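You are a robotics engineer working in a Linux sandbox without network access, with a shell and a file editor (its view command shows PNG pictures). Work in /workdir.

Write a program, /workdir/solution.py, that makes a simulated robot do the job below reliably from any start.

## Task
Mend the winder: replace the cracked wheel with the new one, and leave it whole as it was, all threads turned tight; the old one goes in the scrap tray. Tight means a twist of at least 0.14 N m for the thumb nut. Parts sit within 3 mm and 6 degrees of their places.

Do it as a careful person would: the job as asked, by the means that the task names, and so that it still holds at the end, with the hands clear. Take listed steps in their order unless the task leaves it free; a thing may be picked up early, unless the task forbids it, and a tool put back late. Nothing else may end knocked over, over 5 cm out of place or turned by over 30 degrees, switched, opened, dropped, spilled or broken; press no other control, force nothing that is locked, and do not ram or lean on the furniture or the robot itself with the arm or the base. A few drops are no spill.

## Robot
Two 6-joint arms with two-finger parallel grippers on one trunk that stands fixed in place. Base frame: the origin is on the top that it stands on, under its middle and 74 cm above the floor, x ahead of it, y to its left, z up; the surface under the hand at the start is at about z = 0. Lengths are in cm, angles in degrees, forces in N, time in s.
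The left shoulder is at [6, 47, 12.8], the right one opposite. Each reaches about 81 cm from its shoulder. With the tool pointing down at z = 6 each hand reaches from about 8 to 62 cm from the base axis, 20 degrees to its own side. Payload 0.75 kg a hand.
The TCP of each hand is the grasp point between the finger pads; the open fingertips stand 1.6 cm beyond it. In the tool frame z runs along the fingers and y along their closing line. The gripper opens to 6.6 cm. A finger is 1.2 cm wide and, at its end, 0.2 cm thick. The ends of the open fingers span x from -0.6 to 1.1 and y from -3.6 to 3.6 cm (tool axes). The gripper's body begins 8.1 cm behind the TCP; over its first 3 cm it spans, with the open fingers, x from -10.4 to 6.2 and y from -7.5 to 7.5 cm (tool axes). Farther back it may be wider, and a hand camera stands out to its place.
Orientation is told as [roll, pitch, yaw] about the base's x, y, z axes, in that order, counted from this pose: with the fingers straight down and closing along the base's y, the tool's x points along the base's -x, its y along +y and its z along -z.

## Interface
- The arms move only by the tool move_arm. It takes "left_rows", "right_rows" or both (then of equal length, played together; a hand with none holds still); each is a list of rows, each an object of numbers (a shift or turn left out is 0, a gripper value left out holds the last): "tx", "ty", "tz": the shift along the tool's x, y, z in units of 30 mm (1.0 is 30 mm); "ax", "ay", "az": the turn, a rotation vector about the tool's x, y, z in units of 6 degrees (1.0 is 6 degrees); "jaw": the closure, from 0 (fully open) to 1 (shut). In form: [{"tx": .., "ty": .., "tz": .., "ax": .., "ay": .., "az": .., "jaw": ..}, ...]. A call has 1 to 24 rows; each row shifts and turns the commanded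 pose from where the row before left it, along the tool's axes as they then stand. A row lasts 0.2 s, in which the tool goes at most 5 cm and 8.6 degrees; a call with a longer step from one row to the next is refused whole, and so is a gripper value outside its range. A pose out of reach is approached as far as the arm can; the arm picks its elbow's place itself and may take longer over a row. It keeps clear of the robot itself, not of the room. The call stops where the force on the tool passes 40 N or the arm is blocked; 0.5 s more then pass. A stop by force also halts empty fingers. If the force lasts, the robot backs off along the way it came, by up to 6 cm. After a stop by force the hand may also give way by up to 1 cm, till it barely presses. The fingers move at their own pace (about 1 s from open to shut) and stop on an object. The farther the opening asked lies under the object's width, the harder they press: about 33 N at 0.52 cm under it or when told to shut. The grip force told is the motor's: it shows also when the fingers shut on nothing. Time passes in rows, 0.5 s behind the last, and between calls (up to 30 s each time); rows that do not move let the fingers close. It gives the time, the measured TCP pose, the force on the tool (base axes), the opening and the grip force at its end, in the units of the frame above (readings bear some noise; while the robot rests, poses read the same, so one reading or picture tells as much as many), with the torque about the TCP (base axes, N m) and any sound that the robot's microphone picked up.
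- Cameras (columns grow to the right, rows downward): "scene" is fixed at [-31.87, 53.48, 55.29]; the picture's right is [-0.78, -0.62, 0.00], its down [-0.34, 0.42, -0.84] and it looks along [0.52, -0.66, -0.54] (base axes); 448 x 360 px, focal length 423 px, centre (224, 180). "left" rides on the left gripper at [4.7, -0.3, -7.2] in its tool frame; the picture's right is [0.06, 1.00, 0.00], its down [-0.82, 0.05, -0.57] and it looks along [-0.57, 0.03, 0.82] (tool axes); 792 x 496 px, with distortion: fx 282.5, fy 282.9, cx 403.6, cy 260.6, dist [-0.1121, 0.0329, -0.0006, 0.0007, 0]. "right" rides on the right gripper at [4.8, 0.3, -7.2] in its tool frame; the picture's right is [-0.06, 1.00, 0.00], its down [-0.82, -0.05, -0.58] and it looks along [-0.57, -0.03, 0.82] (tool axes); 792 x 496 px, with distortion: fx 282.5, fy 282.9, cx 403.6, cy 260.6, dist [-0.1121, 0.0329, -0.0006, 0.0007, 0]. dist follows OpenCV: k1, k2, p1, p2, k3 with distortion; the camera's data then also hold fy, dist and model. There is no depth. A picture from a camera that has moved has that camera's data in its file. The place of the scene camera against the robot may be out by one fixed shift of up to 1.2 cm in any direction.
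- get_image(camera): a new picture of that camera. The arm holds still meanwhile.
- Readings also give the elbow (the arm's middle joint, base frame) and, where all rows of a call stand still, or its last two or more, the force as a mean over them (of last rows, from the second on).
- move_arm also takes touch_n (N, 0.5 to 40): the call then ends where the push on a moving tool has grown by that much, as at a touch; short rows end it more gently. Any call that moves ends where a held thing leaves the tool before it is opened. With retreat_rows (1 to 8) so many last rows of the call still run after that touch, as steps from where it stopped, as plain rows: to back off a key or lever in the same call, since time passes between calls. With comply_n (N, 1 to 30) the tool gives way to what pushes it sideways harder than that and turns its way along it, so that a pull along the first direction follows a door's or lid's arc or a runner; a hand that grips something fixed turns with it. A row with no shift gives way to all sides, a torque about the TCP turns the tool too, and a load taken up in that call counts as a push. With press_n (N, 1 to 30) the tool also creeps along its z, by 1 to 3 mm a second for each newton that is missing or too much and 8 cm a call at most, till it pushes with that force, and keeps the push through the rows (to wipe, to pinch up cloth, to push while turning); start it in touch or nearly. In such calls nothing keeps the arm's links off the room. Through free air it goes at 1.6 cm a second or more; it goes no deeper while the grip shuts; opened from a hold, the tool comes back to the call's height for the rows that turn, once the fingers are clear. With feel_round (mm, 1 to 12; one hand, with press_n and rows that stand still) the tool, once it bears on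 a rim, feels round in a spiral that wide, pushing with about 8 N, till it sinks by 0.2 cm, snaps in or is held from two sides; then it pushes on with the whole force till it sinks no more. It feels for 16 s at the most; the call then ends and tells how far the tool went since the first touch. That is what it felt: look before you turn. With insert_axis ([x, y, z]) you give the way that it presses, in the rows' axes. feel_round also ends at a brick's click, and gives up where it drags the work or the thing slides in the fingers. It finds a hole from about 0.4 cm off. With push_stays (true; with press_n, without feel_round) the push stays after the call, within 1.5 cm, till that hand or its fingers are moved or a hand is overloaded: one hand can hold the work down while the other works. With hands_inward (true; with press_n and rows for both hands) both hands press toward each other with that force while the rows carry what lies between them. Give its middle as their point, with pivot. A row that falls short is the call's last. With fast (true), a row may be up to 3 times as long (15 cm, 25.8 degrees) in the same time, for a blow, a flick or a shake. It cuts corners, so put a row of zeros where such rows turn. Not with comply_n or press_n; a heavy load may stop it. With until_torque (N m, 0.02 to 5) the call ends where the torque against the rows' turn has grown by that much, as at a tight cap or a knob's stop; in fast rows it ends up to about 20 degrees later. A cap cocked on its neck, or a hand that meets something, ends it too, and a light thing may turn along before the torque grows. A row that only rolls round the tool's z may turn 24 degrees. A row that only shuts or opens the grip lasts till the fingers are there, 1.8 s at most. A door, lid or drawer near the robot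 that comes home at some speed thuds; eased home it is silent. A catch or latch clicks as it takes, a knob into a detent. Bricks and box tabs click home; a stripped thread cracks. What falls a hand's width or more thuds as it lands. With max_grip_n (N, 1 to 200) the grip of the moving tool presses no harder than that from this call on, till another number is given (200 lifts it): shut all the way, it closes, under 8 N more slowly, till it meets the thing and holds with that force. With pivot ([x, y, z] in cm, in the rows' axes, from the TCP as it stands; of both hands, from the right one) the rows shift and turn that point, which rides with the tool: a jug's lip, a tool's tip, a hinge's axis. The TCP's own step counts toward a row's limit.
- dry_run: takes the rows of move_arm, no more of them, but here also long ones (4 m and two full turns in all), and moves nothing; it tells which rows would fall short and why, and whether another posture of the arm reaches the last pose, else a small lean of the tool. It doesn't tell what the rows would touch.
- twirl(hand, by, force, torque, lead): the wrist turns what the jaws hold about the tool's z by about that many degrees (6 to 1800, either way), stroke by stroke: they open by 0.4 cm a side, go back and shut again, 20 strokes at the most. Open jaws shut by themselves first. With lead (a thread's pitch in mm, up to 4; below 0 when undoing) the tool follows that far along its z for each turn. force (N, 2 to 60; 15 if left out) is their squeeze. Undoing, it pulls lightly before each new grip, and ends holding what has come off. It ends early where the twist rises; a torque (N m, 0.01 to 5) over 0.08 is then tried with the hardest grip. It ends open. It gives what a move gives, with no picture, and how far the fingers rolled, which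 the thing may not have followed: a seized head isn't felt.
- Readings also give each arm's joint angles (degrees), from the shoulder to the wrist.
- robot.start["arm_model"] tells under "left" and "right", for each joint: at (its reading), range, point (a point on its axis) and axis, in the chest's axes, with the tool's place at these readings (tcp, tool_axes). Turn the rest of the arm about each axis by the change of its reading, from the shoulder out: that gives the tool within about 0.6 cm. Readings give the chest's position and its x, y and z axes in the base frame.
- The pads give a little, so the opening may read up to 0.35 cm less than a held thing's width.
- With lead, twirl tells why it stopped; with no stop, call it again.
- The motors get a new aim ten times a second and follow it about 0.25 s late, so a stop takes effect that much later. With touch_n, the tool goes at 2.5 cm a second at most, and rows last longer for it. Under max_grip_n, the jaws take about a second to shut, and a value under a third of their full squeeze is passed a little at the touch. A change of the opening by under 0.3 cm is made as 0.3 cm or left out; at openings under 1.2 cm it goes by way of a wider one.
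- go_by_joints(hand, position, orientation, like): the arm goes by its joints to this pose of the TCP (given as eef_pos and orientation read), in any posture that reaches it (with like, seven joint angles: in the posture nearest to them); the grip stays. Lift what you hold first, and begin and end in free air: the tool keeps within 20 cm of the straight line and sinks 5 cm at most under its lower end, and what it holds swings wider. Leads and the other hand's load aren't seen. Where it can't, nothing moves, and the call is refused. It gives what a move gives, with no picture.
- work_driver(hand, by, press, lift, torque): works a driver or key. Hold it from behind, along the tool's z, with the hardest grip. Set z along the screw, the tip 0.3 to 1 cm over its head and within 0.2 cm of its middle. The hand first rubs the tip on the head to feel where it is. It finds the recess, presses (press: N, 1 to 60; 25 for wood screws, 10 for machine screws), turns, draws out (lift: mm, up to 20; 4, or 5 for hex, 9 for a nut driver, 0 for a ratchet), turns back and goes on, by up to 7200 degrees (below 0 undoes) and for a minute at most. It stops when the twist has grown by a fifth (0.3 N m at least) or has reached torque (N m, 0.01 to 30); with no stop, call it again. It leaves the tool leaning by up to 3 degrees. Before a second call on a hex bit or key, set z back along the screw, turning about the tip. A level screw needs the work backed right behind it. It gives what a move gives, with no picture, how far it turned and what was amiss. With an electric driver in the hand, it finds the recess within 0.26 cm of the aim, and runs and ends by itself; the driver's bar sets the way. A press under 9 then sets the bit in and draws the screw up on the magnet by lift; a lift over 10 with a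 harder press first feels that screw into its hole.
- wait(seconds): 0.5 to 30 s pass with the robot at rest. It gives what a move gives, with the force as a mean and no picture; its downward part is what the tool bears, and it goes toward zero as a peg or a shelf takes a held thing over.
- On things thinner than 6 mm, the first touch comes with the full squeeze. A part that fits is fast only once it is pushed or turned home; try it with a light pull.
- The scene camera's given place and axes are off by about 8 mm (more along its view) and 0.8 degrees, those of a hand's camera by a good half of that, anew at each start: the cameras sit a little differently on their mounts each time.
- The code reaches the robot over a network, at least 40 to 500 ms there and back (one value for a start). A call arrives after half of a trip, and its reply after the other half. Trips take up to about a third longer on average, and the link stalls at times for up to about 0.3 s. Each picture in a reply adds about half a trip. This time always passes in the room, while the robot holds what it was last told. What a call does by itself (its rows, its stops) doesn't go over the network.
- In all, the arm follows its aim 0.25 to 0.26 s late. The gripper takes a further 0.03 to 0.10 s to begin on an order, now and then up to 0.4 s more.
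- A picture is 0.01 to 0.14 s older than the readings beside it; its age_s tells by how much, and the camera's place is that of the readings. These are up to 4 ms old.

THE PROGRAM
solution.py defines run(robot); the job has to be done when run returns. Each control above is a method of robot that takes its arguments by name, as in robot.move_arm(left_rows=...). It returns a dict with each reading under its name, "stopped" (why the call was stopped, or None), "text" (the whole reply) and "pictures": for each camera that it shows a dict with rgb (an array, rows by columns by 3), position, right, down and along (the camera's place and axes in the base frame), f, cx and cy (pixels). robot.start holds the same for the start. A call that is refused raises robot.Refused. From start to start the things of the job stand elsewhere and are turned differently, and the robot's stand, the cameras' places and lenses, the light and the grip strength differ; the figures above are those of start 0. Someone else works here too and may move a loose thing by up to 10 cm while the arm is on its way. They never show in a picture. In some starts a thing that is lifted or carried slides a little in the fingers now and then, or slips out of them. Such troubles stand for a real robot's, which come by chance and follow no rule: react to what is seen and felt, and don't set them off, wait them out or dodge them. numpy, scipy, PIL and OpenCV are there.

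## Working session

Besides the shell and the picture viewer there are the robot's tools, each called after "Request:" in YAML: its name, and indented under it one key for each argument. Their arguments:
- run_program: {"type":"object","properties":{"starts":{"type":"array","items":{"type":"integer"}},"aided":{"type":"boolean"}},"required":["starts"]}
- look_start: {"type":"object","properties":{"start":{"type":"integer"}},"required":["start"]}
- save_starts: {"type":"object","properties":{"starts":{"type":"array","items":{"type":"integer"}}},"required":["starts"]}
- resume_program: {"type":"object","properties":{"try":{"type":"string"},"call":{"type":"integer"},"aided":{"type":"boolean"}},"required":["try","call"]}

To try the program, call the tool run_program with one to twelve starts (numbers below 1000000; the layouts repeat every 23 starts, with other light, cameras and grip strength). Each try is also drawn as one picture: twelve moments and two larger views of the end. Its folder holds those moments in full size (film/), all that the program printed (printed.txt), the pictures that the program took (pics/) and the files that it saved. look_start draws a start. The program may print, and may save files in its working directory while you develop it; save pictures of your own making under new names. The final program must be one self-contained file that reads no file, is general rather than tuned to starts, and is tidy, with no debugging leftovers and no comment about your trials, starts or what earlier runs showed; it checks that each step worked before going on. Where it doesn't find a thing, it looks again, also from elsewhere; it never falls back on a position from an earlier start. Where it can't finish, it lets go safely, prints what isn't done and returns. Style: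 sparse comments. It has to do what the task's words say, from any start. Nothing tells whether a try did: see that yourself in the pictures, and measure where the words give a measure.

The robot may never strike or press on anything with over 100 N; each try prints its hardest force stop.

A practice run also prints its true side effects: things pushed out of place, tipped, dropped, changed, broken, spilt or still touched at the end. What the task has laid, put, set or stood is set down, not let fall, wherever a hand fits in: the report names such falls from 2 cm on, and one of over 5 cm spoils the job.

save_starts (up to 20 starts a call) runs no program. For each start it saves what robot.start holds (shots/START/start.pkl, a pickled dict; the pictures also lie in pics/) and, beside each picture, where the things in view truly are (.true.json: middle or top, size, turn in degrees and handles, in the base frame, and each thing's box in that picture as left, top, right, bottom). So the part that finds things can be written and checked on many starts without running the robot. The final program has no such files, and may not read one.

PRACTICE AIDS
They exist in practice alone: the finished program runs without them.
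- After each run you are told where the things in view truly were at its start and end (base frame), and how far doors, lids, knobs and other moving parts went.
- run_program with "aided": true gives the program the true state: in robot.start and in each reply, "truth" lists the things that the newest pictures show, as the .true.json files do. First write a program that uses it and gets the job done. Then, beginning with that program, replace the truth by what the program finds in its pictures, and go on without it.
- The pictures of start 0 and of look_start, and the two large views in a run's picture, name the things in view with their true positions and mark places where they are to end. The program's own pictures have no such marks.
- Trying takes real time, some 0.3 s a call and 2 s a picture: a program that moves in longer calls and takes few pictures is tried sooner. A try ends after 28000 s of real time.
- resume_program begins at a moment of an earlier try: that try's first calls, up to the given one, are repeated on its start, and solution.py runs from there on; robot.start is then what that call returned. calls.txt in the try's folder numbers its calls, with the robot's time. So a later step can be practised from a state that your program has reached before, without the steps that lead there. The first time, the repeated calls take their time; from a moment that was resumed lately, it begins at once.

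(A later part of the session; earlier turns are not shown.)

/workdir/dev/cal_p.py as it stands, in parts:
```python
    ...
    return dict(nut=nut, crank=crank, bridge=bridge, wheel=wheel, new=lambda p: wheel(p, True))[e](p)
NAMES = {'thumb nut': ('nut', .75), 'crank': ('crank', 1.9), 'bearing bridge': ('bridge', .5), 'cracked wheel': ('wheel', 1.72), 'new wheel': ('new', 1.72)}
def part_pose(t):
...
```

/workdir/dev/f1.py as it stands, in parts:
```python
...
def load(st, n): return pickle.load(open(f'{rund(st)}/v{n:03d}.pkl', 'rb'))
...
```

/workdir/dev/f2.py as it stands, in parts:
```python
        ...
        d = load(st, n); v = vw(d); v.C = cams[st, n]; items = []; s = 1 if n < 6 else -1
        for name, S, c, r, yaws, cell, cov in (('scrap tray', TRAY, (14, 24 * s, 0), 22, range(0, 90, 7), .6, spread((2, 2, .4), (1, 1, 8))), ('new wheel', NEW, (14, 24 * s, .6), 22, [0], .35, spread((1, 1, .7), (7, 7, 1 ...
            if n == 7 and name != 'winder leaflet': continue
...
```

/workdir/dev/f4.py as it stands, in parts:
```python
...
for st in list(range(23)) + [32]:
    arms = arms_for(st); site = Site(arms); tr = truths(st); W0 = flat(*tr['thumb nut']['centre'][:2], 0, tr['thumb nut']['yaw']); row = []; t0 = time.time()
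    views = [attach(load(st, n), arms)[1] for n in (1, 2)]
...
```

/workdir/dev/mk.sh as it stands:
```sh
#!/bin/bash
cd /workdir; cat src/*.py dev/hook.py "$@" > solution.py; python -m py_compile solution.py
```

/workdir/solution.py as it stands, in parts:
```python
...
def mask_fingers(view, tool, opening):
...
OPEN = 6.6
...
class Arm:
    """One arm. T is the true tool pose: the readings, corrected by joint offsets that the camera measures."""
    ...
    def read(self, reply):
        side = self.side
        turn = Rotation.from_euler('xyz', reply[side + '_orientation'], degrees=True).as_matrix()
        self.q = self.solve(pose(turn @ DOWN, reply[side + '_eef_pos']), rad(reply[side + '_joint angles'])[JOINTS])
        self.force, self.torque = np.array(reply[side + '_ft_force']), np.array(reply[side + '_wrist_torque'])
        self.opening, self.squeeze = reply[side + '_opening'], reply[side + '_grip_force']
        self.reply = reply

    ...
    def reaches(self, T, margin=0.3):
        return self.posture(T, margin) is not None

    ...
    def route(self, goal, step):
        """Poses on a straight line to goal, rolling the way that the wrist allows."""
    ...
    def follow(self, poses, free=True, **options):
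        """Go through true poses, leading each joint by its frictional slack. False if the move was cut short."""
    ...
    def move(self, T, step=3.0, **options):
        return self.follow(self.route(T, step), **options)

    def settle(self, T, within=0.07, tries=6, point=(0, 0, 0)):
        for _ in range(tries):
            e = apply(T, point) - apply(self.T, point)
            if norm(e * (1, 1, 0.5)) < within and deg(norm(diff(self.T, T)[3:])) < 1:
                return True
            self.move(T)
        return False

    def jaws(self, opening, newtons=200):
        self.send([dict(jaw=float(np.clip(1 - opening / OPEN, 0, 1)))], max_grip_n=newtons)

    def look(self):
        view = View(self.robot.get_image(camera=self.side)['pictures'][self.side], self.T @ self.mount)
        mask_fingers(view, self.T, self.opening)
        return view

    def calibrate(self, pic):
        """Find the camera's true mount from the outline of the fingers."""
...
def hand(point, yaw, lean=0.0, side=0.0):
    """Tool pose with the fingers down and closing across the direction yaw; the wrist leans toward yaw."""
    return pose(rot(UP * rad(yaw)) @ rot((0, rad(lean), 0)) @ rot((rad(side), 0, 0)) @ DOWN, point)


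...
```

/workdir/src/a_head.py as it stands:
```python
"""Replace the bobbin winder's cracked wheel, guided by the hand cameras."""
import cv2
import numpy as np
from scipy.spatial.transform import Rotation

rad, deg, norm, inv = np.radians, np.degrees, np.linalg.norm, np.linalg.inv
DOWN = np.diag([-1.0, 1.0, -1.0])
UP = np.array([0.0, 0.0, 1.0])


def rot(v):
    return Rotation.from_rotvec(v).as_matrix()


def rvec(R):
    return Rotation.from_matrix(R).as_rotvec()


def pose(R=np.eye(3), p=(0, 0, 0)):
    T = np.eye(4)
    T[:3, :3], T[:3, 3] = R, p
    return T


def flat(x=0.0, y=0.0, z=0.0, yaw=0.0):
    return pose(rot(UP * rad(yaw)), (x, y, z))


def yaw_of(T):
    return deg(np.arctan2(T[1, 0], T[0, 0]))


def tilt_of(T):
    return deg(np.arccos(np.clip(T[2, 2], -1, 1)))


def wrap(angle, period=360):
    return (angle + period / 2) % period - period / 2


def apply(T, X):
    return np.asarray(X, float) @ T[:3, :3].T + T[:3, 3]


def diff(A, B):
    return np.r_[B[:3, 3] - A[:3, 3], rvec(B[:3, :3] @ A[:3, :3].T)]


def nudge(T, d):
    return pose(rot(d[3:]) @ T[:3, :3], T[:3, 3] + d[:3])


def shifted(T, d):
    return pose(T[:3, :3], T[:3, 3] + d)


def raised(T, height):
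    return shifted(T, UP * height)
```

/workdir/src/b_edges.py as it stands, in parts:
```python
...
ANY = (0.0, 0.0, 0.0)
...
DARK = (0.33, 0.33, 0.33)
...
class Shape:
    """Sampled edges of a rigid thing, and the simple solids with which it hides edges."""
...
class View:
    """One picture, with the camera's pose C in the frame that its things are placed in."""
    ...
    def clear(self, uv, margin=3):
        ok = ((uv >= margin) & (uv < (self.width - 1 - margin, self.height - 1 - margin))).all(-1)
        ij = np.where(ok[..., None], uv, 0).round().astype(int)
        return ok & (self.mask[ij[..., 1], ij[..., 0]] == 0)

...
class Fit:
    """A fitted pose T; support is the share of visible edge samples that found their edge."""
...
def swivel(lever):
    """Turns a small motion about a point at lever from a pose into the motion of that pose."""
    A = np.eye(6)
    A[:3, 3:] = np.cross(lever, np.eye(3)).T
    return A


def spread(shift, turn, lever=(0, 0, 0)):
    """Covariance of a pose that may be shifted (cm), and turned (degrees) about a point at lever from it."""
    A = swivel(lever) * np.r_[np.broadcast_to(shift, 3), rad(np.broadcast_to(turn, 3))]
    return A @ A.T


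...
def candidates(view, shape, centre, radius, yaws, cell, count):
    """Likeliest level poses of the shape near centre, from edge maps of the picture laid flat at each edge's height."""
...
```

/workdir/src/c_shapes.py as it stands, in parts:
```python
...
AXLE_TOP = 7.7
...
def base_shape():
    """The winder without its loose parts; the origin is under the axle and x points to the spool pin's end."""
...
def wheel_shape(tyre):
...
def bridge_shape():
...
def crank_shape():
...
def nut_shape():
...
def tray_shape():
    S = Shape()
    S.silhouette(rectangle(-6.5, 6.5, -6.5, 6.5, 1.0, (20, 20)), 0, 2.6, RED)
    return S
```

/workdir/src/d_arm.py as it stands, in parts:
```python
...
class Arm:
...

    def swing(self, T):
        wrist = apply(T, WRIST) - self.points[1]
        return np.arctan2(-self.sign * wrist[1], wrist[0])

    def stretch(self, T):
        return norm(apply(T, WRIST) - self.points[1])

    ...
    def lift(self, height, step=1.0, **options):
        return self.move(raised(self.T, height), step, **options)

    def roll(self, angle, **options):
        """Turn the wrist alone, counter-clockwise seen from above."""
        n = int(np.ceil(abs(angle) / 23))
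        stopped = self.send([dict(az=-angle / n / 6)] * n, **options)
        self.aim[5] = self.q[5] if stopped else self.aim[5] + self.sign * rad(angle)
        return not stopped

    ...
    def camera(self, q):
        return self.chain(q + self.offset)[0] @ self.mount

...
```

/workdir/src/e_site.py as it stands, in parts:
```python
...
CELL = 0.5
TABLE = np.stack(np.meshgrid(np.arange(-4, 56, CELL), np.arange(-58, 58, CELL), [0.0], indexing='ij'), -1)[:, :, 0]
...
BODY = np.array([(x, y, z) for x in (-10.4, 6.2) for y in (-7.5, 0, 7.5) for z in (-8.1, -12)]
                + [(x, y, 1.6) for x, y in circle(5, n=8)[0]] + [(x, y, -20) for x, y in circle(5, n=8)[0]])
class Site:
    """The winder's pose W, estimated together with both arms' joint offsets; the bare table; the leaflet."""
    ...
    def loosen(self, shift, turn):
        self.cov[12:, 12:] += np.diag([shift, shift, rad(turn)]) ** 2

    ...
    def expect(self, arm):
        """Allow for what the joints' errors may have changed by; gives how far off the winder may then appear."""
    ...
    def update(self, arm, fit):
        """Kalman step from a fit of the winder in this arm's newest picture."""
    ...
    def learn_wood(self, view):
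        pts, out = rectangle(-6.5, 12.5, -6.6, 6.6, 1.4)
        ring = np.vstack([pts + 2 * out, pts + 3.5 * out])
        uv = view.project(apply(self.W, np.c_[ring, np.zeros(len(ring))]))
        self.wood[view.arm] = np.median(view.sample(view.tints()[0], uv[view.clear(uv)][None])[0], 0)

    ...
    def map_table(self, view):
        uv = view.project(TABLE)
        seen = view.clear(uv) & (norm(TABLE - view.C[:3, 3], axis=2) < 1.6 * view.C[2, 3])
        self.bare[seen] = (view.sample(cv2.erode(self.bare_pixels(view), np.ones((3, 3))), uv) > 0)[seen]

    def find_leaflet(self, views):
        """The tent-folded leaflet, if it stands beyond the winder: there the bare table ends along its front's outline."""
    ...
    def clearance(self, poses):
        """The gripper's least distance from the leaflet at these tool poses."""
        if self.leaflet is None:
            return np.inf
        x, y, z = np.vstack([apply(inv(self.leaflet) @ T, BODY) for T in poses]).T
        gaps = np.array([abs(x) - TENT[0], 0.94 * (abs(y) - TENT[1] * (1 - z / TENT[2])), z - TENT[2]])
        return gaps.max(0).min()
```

```bash
cd /workdir
cat > src/f_plan.py <<'E'


# ---------------------------------------------------------------- planning

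SKY = 10.5
TIP = np.array([0.0, 0.0, 1.6])
LEANS = (0, 3, 6, 9, 12, 15, 18, 21, 25, 29, 33, 37)


class Miss(Exception):
    """A step has not worked."""


def ensure(ok, trouble):
    if not ok:
        raise Miss(trouble)


def spins(T):
    return [T @ flat(yaw=yaw) for yaw in range(0, 360, 15)]


def apart(A, B):
    return norm(A[:2, 3] - B[:2, 3])


class Part:
    """A loose thing. Its frame is on its axis at its underside; it looks the same after a turn by period."""

    def __init__(self, name, shape, radius, period=0, seat=0.0, entry=AXLE_TOP, depth=0.0, width=0.0, pad=0.2, turns=(0,)):
        self.name, self.shape, self.radius, self.period = name, shape, radius, period
        self.seat, self.entry = seat, entry
        self.depth, self.width, self.pad, self.turns = depth, width, pad, turns
        self.gap = width + 1.5
        self.T, self.seen = None, False

    def grip(self, turn, lean):
        """Tool pose in the part's frame, with the fingertips at the height depth."""
        return hand((0, 0, self.depth), turn, lean) @ pose(p=-TIP - (self.pad, 0, 0))

    def alike(self, T):
        return [T] if self.period else spins(T)


def aloft(T, hold=None):
    """T at the height at which the fingertips, and what they hold, pass over the winder."""
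    lowest = apply(T, TIP)[2] if hold is None else min(apply(T, TIP)[2], (T @ hold)[2, 3])
    return raised(T, SKY - lowest)


def effort(site, arm, T, hold=None, margin=1.5):
    """How awkward it is to work at T and straight above it; infinite if the arm can't."""
    top = aloft(T, hold)
    if not (arm.reaches(T, margin) and arm.reaches(top, margin)):
        return np.inf
    room = min(site.clearance([T, top]), site.headroom(T) + 1)
    if room < 1.5:
        return np.inf
    return 0.03 * abs(wrap(yaw_of(T @ pose(DOWN)))) + 2 * max(0, arm.stretch(top) - 54) + 3 * max(0, 4 - room)


def easiest(site, arm, places, hold, margin=1.5):
    """The effort for the easiest of these places of a part that is held so, and that place."""
    return min(((effort(site, arm, T @ inv(hold), hold, margin), T) for T in places), key=lambda e: e[0], default=(np.inf, None))


def plan_grip(site, part, T, goals):
    """The arm and the grip that best take the part from T to one of goals(arm)."""
    best = np.inf, None, None
    for arm in site.arms:
        places = goals(arm)
        for lean in LEANS:
            for turn in part.turns:
                G, cost = part.grip(turn, lean), 0.4 * lean + 0.05 * abs(wrap(turn, 90))
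                if cost < best[0]:
                    there, source = easiest(site, arm, part.alike(T), inv(G))
                    if cost + there < best[0]:
                        cost += there + easiest(site, arm, places, inv(G))[0]
                        best = min(best, (cost, arm, inv(T) @ source @ G), key=lambda b: b[0])
    return best[1:]


def plan_strokes(site, nut):
    """The arm, lean and range of yaw that give the longest strokes on the nut."""
    best, centre = (0, None), site.W[:3, 3] + UP * nut.seat
    for lean in (0, 6, 9, 12, 15, 18, 21):
        for arm in site.arms:
            G = nut.grip(0, lean)
            if best[0] > 180:
                break
            yaws = -arm.sign * deg(arm.swing(flat(*centre) @ G)) + np.arange(-155, 156, 5)
            run = []
            for yaw in yaws:
                T = flat(*centre, yaw) @ G
                run = run[-56:] + [yaw] if effort(site, arm, T, inv(G)) < np.inf else []
                if len(run) > 6:
                    worth = run[-1] - run[0] - 3 * lean - 30 * max(0, arm.stretch(aloft(T)) - 53)
                    best = max(best, (worth, arm, lean, run[0], run[-1]), key=lambda b: b[0])
    ensure(best[1], 'no arm can turn the nut')
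    return best[1:]


def plan_path(site, arm, start, goal):
    """Tool poses from start to goal that keep within reach and clear of the leaflet."""
    direct = arm.route(start, goal, 4.0)
    middle, options = direct[len(direct) // 2], []
    for x, y in ((0, 0), (-4, 4), (4, 0), (-8, 8), (8, 0), (-12, 12)):
        via = shifted(middle, (x, y * arm.sign, 0))
        poses = arm.route(start, via, 4.0) + arm.route(via, goal, 4.0) if x else direct
        room = min(site.clearance(poses), site.clearance([start, goal]) - 0.5, 3)
        options.append((all(arm.reaches(T, 0.3) for T in poses[:-1]), site.clearance(poses) >= room, site.clearance(poses), poses))
        if options[-1][0] and site.clearance(poses) >= min(3, site.clearance([start, goal]) - 0.5):
            return poses
    return max(options, key=lambda o: (o[0], o[2]))[3]


def lookout(site, arm, point):
    """A tool pose from which the point is seen from well above, clear of the fingers."""
    for lean in (10, 16, 22, 28, 34, 0, -12):
        T = hand((0, 0, 24), 0, lean)
        eye, ray = apply(T, arm.mount[:3, 3]), T[:3, :3] @ (-0.17, 0, 0.98)
        spot = np.r_[point[:2], 0] - eye + ray * eye[2] / ray[2]
        for forward in (0, 4):
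            U = shifted(T, spot + (forward, 0, 0))
            if arm.reaches(U, 1.5) and site.clearance([U]) > 2:
                return U
    return None
E
python - <<'E'
import re
p='/workdir/src/f_plan.py'; s=open(p).read()
old=s[s.index("        room = min(site.clearance(poses), site.clearance([start"):s.index("def lookout")]
new='''        reached, room = all(arm.reaches(T, 0.3) for T in poses[:-1]), site.clearance(poses)
        if reached and room >= min(3, site.clearance([start, goal]) - 0.5):
            return poses
        options.append((reached and room > 1, room, poses))
    return max(options, key=lambda o: o[:2])[2]


'''
s=s.replace(old,new); open(p,'w').write(s)
p='/workdir/src/e_site.py'; s=open(p).read()
s+='''
    def headroom(self, T):
        """How far the gripper's body is above the winder and the low things on the table."""
        X = apply(T, BODY[:12])
        x, y, _ = apply(inv(self.W), X).T
        return (X[:, 2] - np.where((abs(x - 3) < 11) & (abs(y) < 8), 7.8, 3.3)).min()

    def parking(self, arm, radius, taken):
        """Free places on this arm's side of the table, nearest first; taken lists poses and radii to keep away from."""
        free = cv2.distanceTransform(np.pad(self.bare, 1).astype(np.uint8), cv2.DIST_L2, 5)[1:-1, 1:-1] * CELL
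        for T, r in taken:
            free = np.minimum(free, norm(TABLE - T[:3, 3] * (1, 1, 0), axis=2) - r)
        x, y = TABLE[..., 0], TABLE[..., 1] * arm.sign
        cost = norm(TABLE - self.W[:3, 3], axis=2) + 6 * np.maximum(0, max(radius + 3.5, 7) - free)
        cost[(free < radius + 1.5) | (x < 16) | (y < 10) | (y > 46) | (np.hypot(x - 6, y - 47) < 21)] = np.inf
        places = []
        while len(places) < 3 and cost.min() < np.inf:
            spot = TABLE[np.unravel_index(cost.argmin(), cost.shape)]
            cost[norm(TABLE - spot, axis=2) < 3] = np.inf
            if self.clearance([hand(spot + UP * 2, 0)]) > 3:
                places.append(flat(*spot))
        return places
'''
open(p,'w').write(s)
p='/workdir/src/b_edges.py'; s=open(p).read()
E
cat > src/g_eyes.py <<'E'


# ---------------------------------------------------------------- finding things

BASE = base_shape()


class Eyes:
    """Keeps track of the winder and the loose things. A mounted part's pose is kept in the winder's frame."""

    def __init__(self, site, things):
        self.site, self.things, self.mounted = site, things, {}

    def where(self, part):
        return self.site.W @ self.mounted[part] if part in self.mounted else part.T

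    def note(self, part, T):
        local = inv(self.site.W) @ T
        part.T, part.seen = T, True
        self.mounted.pop(part, None)
        if norm(local[:2, 3]) < 0.7 and local[2, 3] > part.seat - 0.6:
            self.mounted[part] = local

    def cover(self, arm, but=None):
        """The things that may hide edges from this arm's camera."""
        things = [(part.shape, self.where(part)) for part in self.mounted if part is not but]
        return things + ([(arm.held.shape, arm.T @ arm.hold)] if arm.held else [])

    def winder(self, view):
        """Refit the winder in this picture, searching all of it if need be."""
        site, arm = self.site, view.arm
        fit = Fit(None) if site.W is None else best_fit(view, BASE, [site.W], site.expect(arm), self.cover(arm))
        if fit.support < 0.6 or fit.count < 25:
            whole = Shape((BASE, 0), *[(part.shape, T[2, 3]) for part, T in self.mounted.items()])
            guesses = candidates(view, BASE, (16, 0, 0), 24, range(0, 360, 6), 0.6, 4)
            cov = spread((2, 2, 0.01), (0.01, 0.01, 6)) + spread(1, 4, arm.T[:3, 3] - guesses[0][:3, 3])
            fit = best_fit(view, whole, guesses, cov, self.cover(arm)[len(self.mounted):])
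            if fit.support < 0.6 or fit.count < 80:
                return False
            if site.W is None:
                site.W = flat(*fit.T[:2, 3], 0, yaw_of(fit.T))
                site.loosen(10, 20)
                site.expect(arm)
        site.update(arm, fit)
        view.C = arm.camera(view.q)
        return True

    def plausible(self, part, fit):
        others = [self.where(other) for other in self.things if other.seen and other is not part and other.width]
        return fit.support > 0.6 and fit.count > 20 and (
            part in self.mounted or not part.width or all(norm(fit.T[:3, 3] - T[:3, 3]) > 2.5 for T in others))

    def refit(self, view, part):
        """Refit a thing near its last place."""
        cov = spread((0.2, 0.2, 0.4), (1.5, 1.5, 5)) if part in self.mounted else spread((1, 1, 0.6), (3, 3, 6))
        fit = best_fit(view, part.shape, [self.where(part)], cov, self.cover(view.arm, part))
        if self.plausible(part, fit):
            self.note(part, fit.T)
            return True
        return False

    def search(self, view, part, centre, radius):
        """Look for a thing that lies anywhere within radius of centre."""
        self.mounted.pop(part, None)
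        yaw = 0 if part.T is None else yaw_of(part.T)
        yaws = yaw + np.arange(-part.period / 2, part.period / 2, 7.5) if part.period else [yaw]
        guesses = candidates(view, part.shape, np.r_[centre[:2], 0.4], radius, yaws, 0.2 + 0.045 * part.radius, 5)
        fits = [best_fit(view, part.shape, [T], spread((1.5, 1.5, 0.7), (6, 6, 8)), self.cover(view.arm)) for T in guesses]
        fits = [fit for fit in fits if self.plausible(part, fit)]
        if fits:
            self.note(part, max(fits, key=lambda fit: fit.merit).T)
        return bool(fits)

    def in_hand(self, view):
        """Refit the held part, which may have slid or swung between the fingers."""
        arm, view = view.arm, copy.copy(view)
        view.C, lever = arm.mount, TIP - 0.3 * UP - arm.hold[:3, 3]
        fit = best_fit(view, arm.held.shape, [arm.hold], spread((0.3, 0.06, 0.3), (1, 4, 1.5), lever), jitter=0.15)
        if fit.support < 0.7:
            guesses = [nudge(arm.hold, swivel(lever) @ (x, 0, z, 0, rad(swing), 0))
                       for x in (-0.4, 0, 0.4) for z in (-0.3, 0.3) for swing in (-16, 0, 16)]
            again = best_fit(view, arm.held.shape, guesses, spread((0.4, 0.1, 0.4), (3, 10, 4), lever), jitter=0.15)
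            fit = max(fit, again, key=lambda f: f.merit)
        ensure(fit.support > 0.5, f'the {arm.held.name} is not seen in the hand')
        arm.hold = fit.T
E
sed -i 's/^import cv2$/import copy\n\nimport cv2/' src/a_head.py
cat > src/h_job.py <<'E'


# ---------------------------------------------------------------- the job

PITCH = 0.125
TRIES = 6
LOOKOUTS = [(16, 0), (13, 22), (13, -22), (27, 33), (27, -33), (5, 28), (5, -28), (26, 12), (26, -12)]


class Job:
    def __init__(self, robot):
        self.robot = robot
        self.arms = [Arm(robot, 'left'), Arm(robot, 'right')]
        self.site = Site(self.arms)
        self.nut = Part('thumb nut', nut_shape(), 1.4, seat=6.3, depth=0.4, width=2.72, pad=0)
        self.crank = Part('crank', crank_shape(), 6.2, 360, 5.3, depth=0.25, width=2.53,
                          turns=[end + turn for end in (0, 180) for turn in (0, -12, 12, -24, 24)])
        self.bridge = Part('bearing bridge', bridge_shape(), 6.7, 180, 3.6, 5.3, depth=0.2, width=4.13, turns=(90, -90))
        self.old = Part('cracked wheel', wheel_shape(ANY), 4.2, seat=1.8, depth=2.1, width=2.72)
        self.new = Part('new wheel', wheel_shape(DARK), 4.2, seat=1.8, depth=2.1, width=2.72)
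        self.tray = Part('scrap tray', tray_shape(), 8.8, 90)
        self.eyes = Eyes(self.site, [self.nut, self.crank, self.bridge, self.old, self.new, self.tray])
        for part in (self.old, self.bridge, self.crank, self.nut):
            self.eyes.mounted[part], part.seen = flat(z=part.seat), True
        self.busy, self.tight = None, False

    # ---- moving about

    def go(self, arm, poses, **options):
        done = arm.follow(poses, **options)
        self.check_hold(arm)
        ensure(done, f'the {arm.side} arm was stopped: {arm.reply["stopped"] or "out of reach"}')

    def check_hold(self, arm):
        part = arm.held
        if part and arm.opening < part.width - 0.7:
            part.T, part.seen, arm.held = arm.T @ arm.hold, False, None
            raise Miss(f'the {part.name} slipped out')

    def rise(self, arm):
        top = aloft(arm.T, arm.hold if arm.held else None)
        if top[2, 3] > arm.T[2, 3] + 0.8:
            self.go(arm, arm.route(arm.T, top, 1.0 if arm.held else 1.5))

    def travel(self, arm, goal):
        if self.busy not in (None, arm):
            self.rest(self.busy)
        self.busy = arm
        self.rise(arm)
        self.go(arm, plan_path(self.site, arm, arm.T, goal))

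    def rest(self, arm):
        self.travel(arm, hand((26, 34 * arm.sign, 25), 0))
        self.busy = None

    def lower(self, arm, T, floor, newtons):
        """Go down toward T till the tool is borne. A touch above the height floor counts only if it stays."""
        for _ in range(5):
            before = arm.T[2, 3]
            done = arm.move(T, 0.4, free=False, touch_n=newtons)
            self.check_hold(arm)
            if done or arm.T[2, 3] < floor or arm.T[2, 3] > before - 0.2:
                break
        return not done

    # ---- looking

    def survey(self):
        site, views = self.site, []
        for arm in self.arms:
            calibrated = arm.calibrate(self.robot.start['pictures'][arm.side])
            self.rest(arm)
            if not calibrated:
                arm.calibrate(self.robot.get_image(camera=arm.side)['pictures'][arm.side])
            views.append(arm.look())
        for arm in self.arms:
            self.travel(arm, lookout(site, arm, (13, 22 * arm.sign)))
            views.append(arm.look())
            views.append(self.find_winder(arm))
        for view in views:
            view.C = view.arm.camera(view.q)
        for view in views[3::2]:
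            site.learn_wood(view)
        for view in views[::-1]:
            site.map_table(view)
        site.find_leaflet([views[k] for k in (0, 1, 2, 4)])
        for part in (self.new, self.tray):
            any(self.eyes.search(view, part, (14, 24 * view.arm.sign), 22) for view in views[2::2])

    def find_winder(self, arm):
        x, y = (16, 2 * arm.sign) if self.site.W is None else self.site.W[:2, 3]
        for dx, dy in ((0, 0), (0, 8), (6, 4), (-4, 10), (8, 14)):
            T = lookout(self.site, arm, (x + dx, y + dy * arm.sign))
            if T is not None:
                self.travel(arm, T)
                view = arm.look()
                if self.eyes.winder(view):
                    return view
        raise Miss('the winder is not found')

    def find(self, part):
        last = (16, 0) if part.T is None else tuple(part.T[:2, 3])
        for point in sorted(LOOKOUTS + [last], key=lambda p: norm(np.subtract(p, last))):
            arm = self.busy if self.busy and abs(point[1]) < 6 else self.arms[int(point[1] < 0)]
            T = lookout(self.site, arm, point)
            if T is not None:
                self.travel(arm, T)
                if self.eyes.search(arm.look(), part, point, 20):
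                    return
        raise Miss(f'the {part.name} is not found')

    def watch(self, arm):
        """Measure the held part and the winder."""
        view = arm.look()
        if arm.held:
            self.eyes.in_hand(view)
        if not self.eyes.winder(view):
            self.find_winder(arm)
            raise Miss('the winder was not where it had been')
        return view

    def sight(self, arm, part):
        """Measure a thing's place; gives how far that is from where it was thought to be."""
        before = self.eyes.where(part)
        view = self.watch(arm) if part in self.eyes.mounted else arm.look()
        part.T = self.eyes.where(part)
        part.seen = self.eyes.refit(view, part) or self.eyes.search(view, part, part.T[:, 3], 12)
        ensure(part.seen, f'the {part.name} is not where it was')
        return apart(before, part.T)

    # ---- picking and placing

    def parking(self, arm, part):
        taken = [(other.T, other.radius) for other in self.eyes.things
                 if other.seen and other is not part and other not in self.eyes.mounted]
        taken += [(self.site.W @ flat(x), 8.5) for x in (-1, 3, 7)]
        return [T for place in self.site.parking(arm, part.radius, taken) for T in spins(place)]

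    def close_in(self, arm, part, G):
        """Bring the open fingers down round the part to the grip G; False if the part has moved."""
        self.travel(arm, aloft(self.eyes.where(part) @ G))
        arm.jaws(part.gap)
        if self.sight(arm, part) > 1.5 or effort(self.site, arm, part.T @ G, inv(G), 0.5) == np.inf:
            return False
        self.go(arm, arm.route(arm.T, raised(part.T @ G, 2.7), 1.5))
        if self.sight(arm, part) > 1:
            return False
        T = part.T @ G
        arm.settle(raised(T, 2.7), 0.1, 3)
        self.lower(arm, T, T[2, 3] + 0.2, 10)
        ensure(arm.T[2, 3] < T[2, 3] + 0.5, f'the fingers met something over the {part.name}')
        arm.settle(T, 0.1, 3)
        return True

    def shut(self, arm, part, newtons):
        arm.jaws(0, newtons)
        ensure(-0.45 < arm.opening - part.width < 0.3, f'the fingers did not close on the {part.name}')

    def take(self, arm, part):
        arm.held, arm.hold = part, inv(arm.T) @ self.eyes.where(part)
        self.eyes.mounted.pop(part, None)
        part.seen = False
        self.rise(arm)
        self.eyes.in_hand(arm.look())

    def pick(self, part, goals):
        for _ in range(4):
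            T = self.eyes.where(part)
            arm, G = plan_grip(self.site, part, T, goals)
            if not arm:
                arm, G = plan_grip(self.site, part, T, lambda arm: self.parking(arm, part))
            ensure(arm, f'no arm can take the {part.name}')
            if self.close_in(arm, part, G):
                self.shut(arm, part, 25)
                self.take(arm, part)
                return arm
        raise Miss(f'the {part.name} keeps moving')

    def choose(self, arm, places):
        cost, place = easiest(self.site, arm, places, arm.hold, 0.5)
        ensure(cost < np.inf, f'the {arm.held.name} cannot be placed as it is held')
        return place

    def release(self, arm):
        part, T = arm.held, arm.T @ arm.hold
        arm.jaws(part.gap)
        arm.held = None
        self.eyes.note(part, T)
        self.go(arm, arm.route(arm.T, raised(arm.T, 3.5), 1.0))
        self.sight(arm, part)

    def set_down(self, arm, place):
        self.travel(arm, aloft(place @ inv(arm.hold), arm.hold))
        self.eyes.in_hand(arm.look())
        T = place @ inv(arm.hold)
        self.go(arm, arm.route(arm.T, raised(T, 4.5), 1.5))
        touched = self.lower(arm, raised(T, -1.5), T[2, 3] + 0.5, 6)
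        ensure(touched and arm.T[2, 3] < T[2, 3] + 1.1, f'the {arm.held.name} found no clear place to lie on')
        self.release(arm)

    def park(self, arm):
        self.set_down(arm, self.choose(arm, self.parking(arm, arm.held)))

    def draw_near(self, arm, T):
        """Stop beside T, where the held part does not hide what lies under it."""
        way = (arm.T[:3, 3] - T[:3, 3]) * (0.3, 1, 0)
        if norm(way) > 4:
            self.travel(arm, shifted(aloft(T, arm.hold), way * 10 / norm(way)))

    def tray_places(self, arm=None):
        return spins(flat(*self.tray.T[:2, 3], 0.4))

    def scrap(self, arm):
        for _ in range(3):
            self.draw_near(arm, self.choose(arm, self.tray_places()) @ inv(arm.hold))
            if self.sight(arm, self.tray) < 3:
                break
        self.set_down(arm, self.choose(arm, self.tray_places()))

    def seats(self, part):
        return part.alike(self.site.W @ flat(z=part.seat))

    def offer(self, arm, seat, aside):
        """Hold the part just over the top of the axle, or of the pins, in line with its seat."""
        part = arm.held
        over = flat(*aside, part.entry + 0.5 - part.seat) @ seat
        for _ in range(4):
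            arm.settle(self.site.W @ over @ inv(arm.hold), 0.06, 4, arm.hold[:3, 3])
            self.watch(arm)
            if apart(self.site.W @ over, arm.T @ arm.hold) < 0.09:
                break

    def thread(self, arm, seat, goal):
        """Lower the held part over the axle till it is borne below the height goal."""
        part, site = arm.held, self.site
        self.draw_near(arm, site.W @ seat @ inv(arm.hold))
        self.watch(arm)
        self.travel(arm, aloft(site.W @ seat @ inv(arm.hold), arm.hold))
        self.watch(arm)
        for aside in ((0, 0), (0, 0), (0.12, 0), (-0.06, 0.1), (-0.06, -0.1)):
            ensure(effort(site, arm, site.W @ seat @ inv(arm.hold), arm.hold, 0.2) < np.inf, f'the {part.name} has slid too far')
            self.offer(arm, seat, aside)
            T = site.W @ flat(*aside) @ seat @ inv(arm.hold)
            self.lower(arm, raised(T, -0.8), T[2, 3] + goal - part.seat, 7)
            if (arm.T @ arm.hold)[2, 3] < goal:
                return
            self.go(arm, arm.route(arm.T, raised(T, part.entry + 0.5 - part.seat), 0.5))
        raise Miss(f'the {part.name} does not go on')

    def mount(self, arm):
        part = arm.held
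        self.thread(arm, inv(self.site.W) @ self.choose(arm, self.seats(part)), part.seat + 0.25)
        self.release(arm)

    # ---- the nut

    def nut_pose(self, yaw, lean, rise=0.0):
        return flat(*self.site.W[:2, 3], self.eyes.mounted[self.nut][2, 3] + rise, yaw) @ self.nut.grip(0, lean)

    def swing(self, arm, lean, start, end, loaded):
        """Turn the hand about the axle; gives the twist that is then read, counted along the turn."""
        if lean:
            yaws = np.linspace(start, end, int(abs(end - start) / 7) + 2)[1:]
            self.go(arm, [self.nut_pose(yaw, lean, loaded * PITCH * (yaw - start) / 360) for yaw in yaws], free=not loaded)
        else:
            ensure(arm.roll(end - start), 'the wrist was stopped')
        return -arm.torque[2] * np.sign(end - start)

    def regrip(self, arm, yaw, lean, newtons):
        """With the open fingers round the nut, measure it, centre on it and shut."""
        self.sight(arm, self.nut)
        ensure(self.nut in self.eyes.mounted, 'the nut is not on the axle')
        arm.settle(self.nut_pose(yaw, lean), 0.08, 3)
        self.shut(arm, self.nut, newtons)

    def reach_nut(self, arm, yaw, lean):
        ensure(self.close_in(arm, self.nut, inv(self.eyes.where(self.nut)) @ self.nut_pose(yaw, lean)), 'the nut has moved')

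    def unscrew(self):
        nut = self.nut
        arm, lean, first, last = plan_strokes(self.site, nut)
        self.tight = False
        self.reach_nut(arm, first, lean)
        idle = self.swing(arm, lean, first, first + 25, False)
        end, stiff, turned = first + 25, True, 0
        while turned < 10 * 360:
            self.swing(arm, lean, end, first, False)
            self.regrip(arm, first, lean, 200 if stiff else 14)
            end = first + 25 if stiff else last
            twist = self.swing(arm, lean, first, end, True)
            turned += 120 if stiff else end - first
            stiff = twist > idle + 0.1
            if not stiff and self.eyes.mounted[nut][2, 3] + PITCH * (end - first) / 360 > 6.85:
                T = arm.T
                arm.lift(0.6, free=False)
                if arm.T[2, 3] > T[2, 3] + 0.3:
                    self.take(arm, nut)
                    return arm
                arm.move(T, free=False)
            arm.jaws(nut.gap)
        raise Miss('the nut does not come off')

    def screw_on(self):
        nut = self.nut
        arm, lean, first, last = plan_strokes(self.site, nut)
        if nut not in self.eyes.mounted:
            self.bring_nut(arm, lean, last)
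            self.swing(arm, lean, last, first, True)
            arm.jaws(nut.gap)
        else:
            self.reach_nut(arm, first, lean)
        self.swing(arm, lean, first, last, False)
        idle = self.swing(arm, lean, last, last - 25, False)
        end, turned, snug = last - 25, 0, False
        while not snug:
            ensure(turned < 10 * 360, 'the nut does not run down')
            self.swing(arm, lean, end, last, False)
            self.regrip(arm, last, lean, 14)
            end, turned = first, turned + last - first
            snug = self.swing(arm, lean, last, end, True) > idle + 0.08 and self.eyes.mounted[nut][2, 3] < nut.seat + 0.3
            arm.jaws(nut.gap)
        firm = 0
        for _ in range(16):
            self.swing(arm, lean, end, last, False)
            self.regrip(arm, last, lean, 200)
            end = last - 25
            firm = firm + 1 if self.swing(arm, lean, last, end, True) > idle + 0.17 else 0
            arm.jaws(nut.gap)
            if firm == 2:
                self.tight = True
                self.go(arm, arm.route(arm.T, raised(arm.T, 3.5), 1.0))
                self.sight(arm, nut)
                return
        raise Miss('the nut does not get tight')

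    def bring_nut(self, arm, lean, yaw):
        nut, G = self.nut, self.nut.grip(0, lean)
        for _ in range(4):
            cost, source = easiest(self.site, arm, spins(nut.T), inv(G))
            ensure(cost < np.inf, 'the nut is out of reach')
            if self.close_in(arm, nut, inv(nut.T) @ source @ G):
                break
        else:
            raise Miss('the nut keeps moving')
        self.shut(arm, nut, 25)
        self.take(arm, nut)
        tool = flat(*self.site.W[:2, 3], nut.seat, yaw) @ G
        self.thread(arm, flat(0, 0, nut.seat, yaw_of(inv(self.site.W) @ tool @ arm.hold)), 7.45)
        self.eyes.note(nut, arm.T @ arm.hold)
        arm.held = None

    # ---- the steps

    def parked(self, part):
        return part not in self.eyes.mounted and abs(apply(inv(self.site.W @ flat(3)), part.T[:3, 3])[:2] / (10, 7)).max() > 1.2

    def scrapped(self, part):
        return part not in self.eyes.mounted and abs(apply(inv(self.tray.T), part.T[:3, 3])).max() < 2.6

    def seated(self, part):
        if part not in self.eyes.mounted:
            return False
        T = self.eyes.mounted[part]
        return (norm(T[:3, 3] - UP * part.seat) < 0.25 and tilt_of(T) < 4
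                and (abs(wrap(yaw_of(T), part.period)) < 4 if part.period else part is not self.nut or self.tight))

    def take_off(self, part):
        if part is self.nut and part in self.eyes.mounted:
            self.park(self.unscrew())
        else:
            self.park(self.pick(part, lambda arm: self.parking(arm, part)))

    def throw_out(self, part):
        if not self.tray.seen:
            self.find(self.tray)
        self.scrap(self.pick(part, self.tray_places))

    def put_on(self, part):
        if part is self.nut:
            self.screw_on()
        else:
            self.mount(self.pick(part, lambda arm: self.seats(part)))

    def recover(self):
        """Back to empty hands, clear of everything."""
        for arm in self.arms:
            for _ in range(3):
                try:
                    if arm.held:
                        self.park(arm)
                    if arm is self.busy:
                        arm.jaws(min(max(arm.opening + 1, 4.2), OPEN))
                        self.rise(arm)
                    break
                except (Miss, self.robot.Refused) as trouble:
                    print('While clearing up:', trouble)

    def achieve(self, done, action, part):
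        for _ in range(TRIES):
            try:
                if not part.seen:
                    self.find(part)
                if not done(part):
                    action(part)
                if done(part):
                    return
            except (Miss, self.robot.Refused) as trouble:
                print('Trying again:', trouble)
                self.recover()
        raise Miss(f'the {part.name} could not be brought to its place')

    def mend(self):
        self.survey()
        for part in (self.nut, self.crank, self.bridge):
            self.achieve(self.parked, self.take_off, part)
        self.achieve(self.scrapped, self.throw_out, self.old)
        for part in (self.new, self.bridge, self.crank, self.nut):
            self.achieve(self.seated, self.put_on, part)
        self.rest(self.busy)


def run(robot):
    job = Job(robot)
    try:
        job.mend()
        print('The winder is mended and the cracked wheel is in the scrap tray.')
    except (Miss, robot.Refused) as trouble:
        job.recover()
        print('Not done:', trouble)
E
cat > dev/hook.py <<'E'


# ---- dev hooks
import pickle as _pk, time as _time
_LOG = open('log.txt', 'w')
np.set_printoptions(suppress=True, linewidth=220, precision=2)
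def log(*a): print(*a, file=_LOG, flush=True)
_N = [0]; _TR = {}; _T = [0]; _DEPTH = [0]
def _ori(T): return Rotation.from_matrix(T[:3, :3] @ DOWN).as_euler('xyz', degrees=True).round(1)
def _po(T): return f"{T[:3, 3].round(2)} {Rotation.from_matrix(T[:3, :3]).as_euler('xyz', degrees=True).round(1)}"
def _notes(r): return [l for l in r['text'].split('\n') if l and not l.startswith(('left_', 'right_', 'chest', 't:')) and 'joints allow' not in l]
_read = Arm.read
def _rd(s, r):
    _read(s, r); _T[0] = r['t']
    log(f"      [{r['t']:.0f}] {s.side[0]}", s.T[:3, 3].round(2), _ori(s.T), 'F', s.force, 'Mz', s.torque[2], 'op', s.opening, s.squeeze, (r['stopped'] or '')[:70], *([n[:90] for n in _notes(r) if not r['stopped']] if r['t'] else []))
Arm.read = _rd
def _look(s):
    r = s.robot.get_image(camera=s.side); pic = r['pictures'][s.side]
    view = View(pic, s.T @ s.mount); mask_fingers(view, s.T, s.opening); _N[0] += 1; view.arm, view.q = s, s.q
    _TR.clear(); _TR.update({t['name']: t for t in r.get('truth') or [] if 'centre' in t})
    ok, jpg = cv2.imencode('.png', pic['rgb'])
    j = _JOB[0]
    _pk.dump(dict(pic=pic, T=s.T, mount=s.mount, opening=s.opening, q=s.q, offset=s.offset, side=s.side, truth=r.get('truth'), t=s.reply['t'],
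                  W=j.site.W, held=s.held and s.held.name, hold=s.hold, mounted={p.name: T for p, T in j.eyes.mounted.items()}, parts={p.name: p.T for p in j.eyes.things}), open(f'v{_N[0]:03d}.pkl', 'wb'))
    log('    look', _N[0], s.side); view.n = _N[0]
    return view
Arm.look = _look
_JOB = [None]; _init = Job.__init__
def _in(s, robot): _JOB[0] = s; _init(s, robot)
Job.__init__ = _in
_bf = best_fit; _LAST = [None]
def best_fit(*a, **k):
    f = _bf(*a, **k); _LAST[0] = f; _FITS.append(f'{f.support:.2f}/{f.count:.0f}'); return f
_FITS = []
def _true(name):
    t = _TR.get(name)
    if not t: return None
    if name == 'bobbin winder': return flat(*t['centre'][:2], 0, t['yaw']) @ flat(-3)
    T = flat(*t['centre'][:2], t['foot_top_z'][0], t['yaw'])
    return T @ flat(.55) if name == 'crank' else T
def _tr(name):
    T, W = _true(name), _true('bobbin winder')
    if T is None: return ''
    if W is not None and apart(T, W) < 3: T = inv(W) @ T; return f"TRUEw {T[:3, 3].round(2)} yaw {yaw_of(T):.0f} tilt {_TR[name]['tilt']}"
    return f"TRUE {T[:3, 3].round(2)} yaw {yaw_of(T):.0f} tilt {_TR[name]['tilt']}"
def _rel(j, T):
    L = inv(j.site.W) @ T
    return 'w' + _po(L) if norm(L[:2, 3]) < 3 else _po(T)
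def _wrap(cls, name, after=None, level=1):
    f = getattr(cls, name)
    def g(s, *a, **k):
        args = ' '.join(getattr(x, 'name', None) or getattr(x, 'side', None) or (f'{x:.1f}' if isinstance(x, (int, float)) else '') for x in a)
        if not after: log(' ' * level + f'{name.upper()} {args} t={_T[0]:.0f}')
        del _FITS[:]
        try: r = f(s, *a, **k)
        except Miss as e:
            if not hasattr(e, 'told'): e.told = 1; log('!! MISS in', name, ':', e, *_FITS)
            raise
        if after: log(' ' * level + name, args, *_FITS, after(s, r, *a))
        return r
    setattr(cls, name, g)
for _n in 'survey find find_winder take_off throw_out put_on recover'.split(): _wrap(Job, _n, level=0)
for _n in 'close_in take set_down thread offer release'.split(): _wrap(Job, _n)
_wrap(Job, 'swing', lambda s, r, *a: f'twist {r:.2f}', 2)
_wrap(Job, 'lower', lambda s, r, arm, T, *a: f'touched {r} dz {arm.T[2, 3] - T[2, 3]:.2f} ' + (_rel(s, arm.T @ arm.hold) if arm.held else ''), 2)
_wrap(Job, 'achieve', lambda s, r, *a: 'DONE', 0)
_wrap(Eyes, 'winder', lambda s, r, v: f"{r} {s.site.W is not None and (s.site.W[:2, 3].round(2), round(yaw_of(s.site.W), 1))} {deg(v.arm.offset).round(1)} " + (f"TRUE {_true('bobbin winder')[:2, 3].round(2)} {_TR['bobbin winder']['yaw']}" if 'bobbin winder' in _TR else ''), 3)
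for _n in ('refit', 'search'): _wrap(Eyes, _n, lambda s, r, v, p, *a: f"{r} {_rel(s, p.T) if r else ''} {_tr(p.name)}", 3)
_wrap(Eyes, 'in_hand', lambda s, r, v: f"hold {v.arm.hold[:3, 3].round(2)} {_ori(v.arm.hold)} at {_rel(s, v.arm.T @ v.arm.hold)} {_tr(v.arm.held.name)}", 3)
_pg, _ps = plan_grip, plan_strokes
def plan_grip(site, part, T, goals):
    t = _time.process_time(); arm, G = _pg(site, part, T, goals); log('  plan', part.name, arm and (arm.side, _ori(T @ G)), f'{_time.process_time() - t:.1f}s'); return arm, G
def plan_strokes(site, nut):
    t = _time.process_time(); r = _ps(site, nut); log('  strokes', r[0].side, np.round(r[1:]), f'{_time.process_time() - t:.1f}s'); return r
E
sed -i '/cv2.imencode/d' dev/hook.py; dev/mk.sh && wc -l solution.py
```

```text
1443 solution.py
```

Request:
run_program:
  starts: [0,2]
  aided: true

```text
start 0: the program crashed; ended at 13 s after 8 calls; force stops 0; side effects: none; picture: runs/019_start0/film.png
truly, at the start (base frame, cm): bobbin winder middle [18.2, -2.5, 3.8], turned -94.0 degrees; new wheel middle [18.9, -24.2, 2.5], turned -16.0 degrees; bearing bridge middle [18.4, 0.5, 4.1], turned -94.0 degrees; crank middle [18.4, 1.1, 7.2], turned -94.0 degrees; thumb nut middle [18.4, 0.5, 7.0], turned -94.0 degrees; cracked wheel middle [18.4, 0.5, 3.5], turned -94.0 degrees; scrap tray top [14.7, 21.3, 0.4], turned -63.0 degrees; winder leaflet middle [39.1, -4.1, 13.3], turned -97.0 degrees; spare wheel board middle [14.9, -21.3, 1.0], turned -106.0 degrees; scrap tray middle [14.7, 21.3, 1.3], turned -63.0 degrees
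truly, at the end (base frame, cm): bobbin winder middle [18.2, -2.5, 3.8], turned -94.0 degrees; new wheel middle [18.9, -24.2, 2.5], turned -16.0 degrees; bearing bridge middle [18.4, 0.5, 4.1], turned -94.0 degrees; crank middle [18.4, 1.1, 7.2], turned -94.0 degrees; thumb nut middle [18.4, 0.5, 7.0], turned -94.0 degrees; cracked wheel middle [18.4, 0.5, 3.5], turned -94.0 degrees; scrap tray top [14.7, 21.3, 0.4], turned -63.0 degrees; winder leaflet middle [39.1, -4.1, 13.3], turned -97.0 degrees; spare wheel board middle [14.9, -21.3, 1.0], turned -106.0 degrees; scrap tray middle [14.7, 21.3, 1.3], turned -63.0 degrees
Traceback (most recent call last):
  File "solution.py", line 1366, in run
    job.mend()
    ~~~~~~~~^^
  File "solution.py", line 1354, in mend
    self.survey()
    ~~~~~~~~~~~^^
  File "solution.py", line 1424, in g
    try: r = f(s, *a, **k)
             ~^^^^^^^^^^^^
  File "solution.py", line 1020, in survey
    views.append(self.find_winder(arm))
                 ~~~~~~~~~~~~~~~~^^^^^
  File "solution.py", line 1424, in g
    try: r = f(s, *a, **k)
             ~^^^^^^^^^^^^
  File "solution.py", line 1038, in find_winder
    if self.eyes.winder(view):
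       ~~~~~~~~~~~~~~~~^^^^^^
  File "solution.py", line 1424, in g
    try: r = f(s, *a, **k)
             ~^^^^^^^^^^^^
  File "solution.py", line 893, in winder
    fit = best_fit(view, whole, guesses, cov, self.cover(arm)[len(self.mounted):])
                                              ~~~~~~~~~~^^^^^
  File "solution.py", line 882, in cover
    things = [(part.shape, self.where(part)) for part in self.mounted if part is not but]
                           ~~~~~~~~~~^^^^^^
  File "solution.py", line 871, in where
    return self.site.W @ self.mounted[part] if part in self.mounted else part.T
           ~~~~~~~~~~~~^~~~~~~~~~~~~~~~~~~~
ValueError: matmul: Input operand 0 does not have enough dimensions (has 0, gufunc core with signature (n?,k),(k,m?)->(n?,m?) requires 1)

start 2: the program crashed; ended at 9 s after 8 calls; force stops 0; side effects: none; picture: runs/019_start2/film.png
truly, at the start (base frame, cm): bobbin winder middle [18.5, -1.8, 3.8], turned -108.0 degrees; new wheel middle [13.3, -30.4, 2.5], turned 159.0 degrees; bearing bridge middle [19.4, 1.1, 4.1], turned -108.0 degrees; crank middle [19.6, 1.6, 7.2], turned -108.0 degrees; thumb nut middle [19.4, 1.1, 7.0], turned -108.0 degrees; cracked wheel middle [19.4, 1.1, 3.5], turned -108.0 degrees; scrap tray top [17.1, 20.5, 0.4], turned -106.0 degrees; winder leaflet middle [42.8, -3.5, 13.3], turned -90.0 degrees; scrap tray middle [17.1, 20.5, 1.3], turned -106.0 degrees; spare wheel board middle [18.5, -31.2, 1.0], turned -106.0 degrees
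truly, at the end (base frame, cm): bobbin winder middle [18.5, -1.8, 3.8], turned -108.0 degrees; new wheel middle [13.3, -30.4, 2.5], turned 159.0 degrees; bearing bridge middle [19.4, 1.1, 4.1], turned -108.0 degrees; crank middle [19.6, 1.6, 7.2], turned -108.0 degrees; thumb nut middle [19.4, 1.1, 7.0], turned -108.0 degrees; cracked wheel middle [19.4, 1.1, 3.5], turned -108.0 degrees; scrap tray top [17.1, 20.5, 0.4], turned -106.0 degrees; spare wheel board middle [18.5, -31.2, 1.0], turned -106.0 degrees; winder leaflet middle [42.8, -3.5, 13.3], turned -90.0 degrees; scrap tray middle [17.1, 20.5, 1.3], turned -106.0 degrees
Traceback (most recent call last):
  File "solution.py", line 1366, in run
    job.mend()
    ~~~~~~~~^^
  File "solution.py", line 1354, in mend
    self.survey()
    ~~~~~~~~~~~^^
  File "solution.py", line 1424, in g
    try: r = f(s, *a, **k)
             ~^^^^^^^^^^^^
  File "solution.py", line 1020, in survey
    views.append(self.find_winder(arm))
                 ~~~~~~~~~~~~~~~~^^^^^
  File "solution.py", line 1424, in g
    try: r = f(s, *a, **k)
             ~^^^^^^^^^^^^
  File "solution.py", line 1038, in find_winder
    if self.eyes.winder(view):
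       ~~~~~~~~~~~~~~~~^^^^^^
  File "solution.py", line 1424, in g
    try: r = f(s, *a, **k)
             ~^^^^^^^^^^^^
  File "solution.py", line 893, in winder
    fit = best_fit(view, whole, guesses, cov, self.cover(arm)[len(self.mounted):])
                                              ~~~~~~~~~~^^^^^
  File "solution.py", line 882, in cover
    things = [(part.shape, self.where(part)) for part in self.mounted if part is not but]
                           ~~~~~~~~~~^^^^^^
  File "solution.py", line 871, in where
    return self.site.W @ self.mounted[part] if part in self.mounted else part.T
           ~~~~~~~~~~~~^~~~~~~~~~~~~~~~~~~~
ValueError: matmul: Input operand 0 does not have enough dimensions (has 0, gufunc core with signature (n?,k),(k,m?)->(n?,m?) requires 1)
```

```bash
cd /workdir; python - <<'E'
p='src/g_eyes.py'; s=open(p).read()
s=s.replace('''        things = [(part.shape, self.where(part)) for part in self.mounted if part is not but]
        return things + ([(arm.held.shape, arm.T @ arm.hold)] if arm.held else [])''','''        return [(part.shape, self.where(part)) for part in self.mounted if part is not but] + arm.load()''')
s=s.replace("self.cover(arm)[len(self.mounted):])","arm.load())")
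open(p,'w').write(s)
p='src/d_arm.py'; s=open(p).read()
s=s.replace('''    def swing(self, T):''','''    def load(self):
        return [(self.held.shape, self.T @ self.hold)] if self.held else []

    def swing(self, T):''')
open(p,'w').write(s)
E
dev/mk.sh
```

```text
(no output)
```

Request:
run_program:
  starts: [0]
  aided: true

```text
start 0: the program ran to its end; ended at 603 s after 312 calls; force stops 0; side effects: none; picture: runs/020_start0/film.png
truly, at the start (base frame, cm): bobbin winder middle [18.2, -2.5, 3.8], turned -94.0 degrees; new wheel middle [18.9, -24.2, 2.5], turned -16.0 degrees; bearing bridge middle [18.4, 0.5, 4.1], turned -94.0 degrees; crank middle [18.4, 1.1, 7.2], turned -94.0 degrees; thumb nut middle [18.4, 0.5, 7.0], turned -94.0 degrees; cracked wheel middle [18.4, 0.5, 3.5], turned -94.0 degrees; scrap tray top [14.7, 21.3, 0.4], turned -63.0 degrees; winder leaflet middle [39.1, -4.1, 13.3], turned -97.0 degrees; spare wheel board middle [14.9, -21.3, 1.0], turned -106.0 degrees; scrap tray middle [14.7, 21.3, 1.3], turned -63.0 degrees
truly, at the end (base frame, cm): bobbin winder middle [18.2, -2.4, 3.8], turned -94.0 degrees; new wheel middle [18.4, 0.6, 3.5], turned 41.0 degrees; bearing bridge middle [17.8, 31.0, 1.9], turned -86.0 degrees; crank middle [25.7, 37.5, 1.9], turned -165.0 degrees; thumb nut middle [32.2, 28.0, 0.8], turned -47.0 degrees; cracked wheel middle [14.7, 21.2, 2.1], turned -91.0 degrees; scrap tray top [14.6, 21.3, 0.4], turned -63.0 degrees; spare wheel board middle [14.9, -21.3, 1.0], turned -106.0 degrees; scrap tray middle [14.6, 21.3, 1.3], turned -63.0 degrees; winder leaflet middle [39.1, -4.1, 13.3], turned -97.0 degrees
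Trying again: the bearing bridge slipped out
Trying again: the right arm was stopped: stopped in row 3 (right hand): the arm was blocked (upper arm on something outside); the commanded pose is now the measured one
Trying again: the right arm was stopped: stopped in row 3 (right hand): the arm was blocked (upper arm on something outside); the commanded pose is now the measured one
Trying again: the right arm was stopped: stopped in row 3 (right hand): the arm was blocked (upper arm on something outside); the commanded pose is now the measured one
Trying again: the right arm was stopped: stopped in row 3 (right hand): the arm was blocked (upper arm on something outside); the commanded pose is now the measured one
Trying again: the right arm was stopped: stopped in row 3 (right hand): the arm was blocked (upper arm on something outside); the commanded pose is now the measured one
Not done: the bearing bridge could not be brought to its place
```

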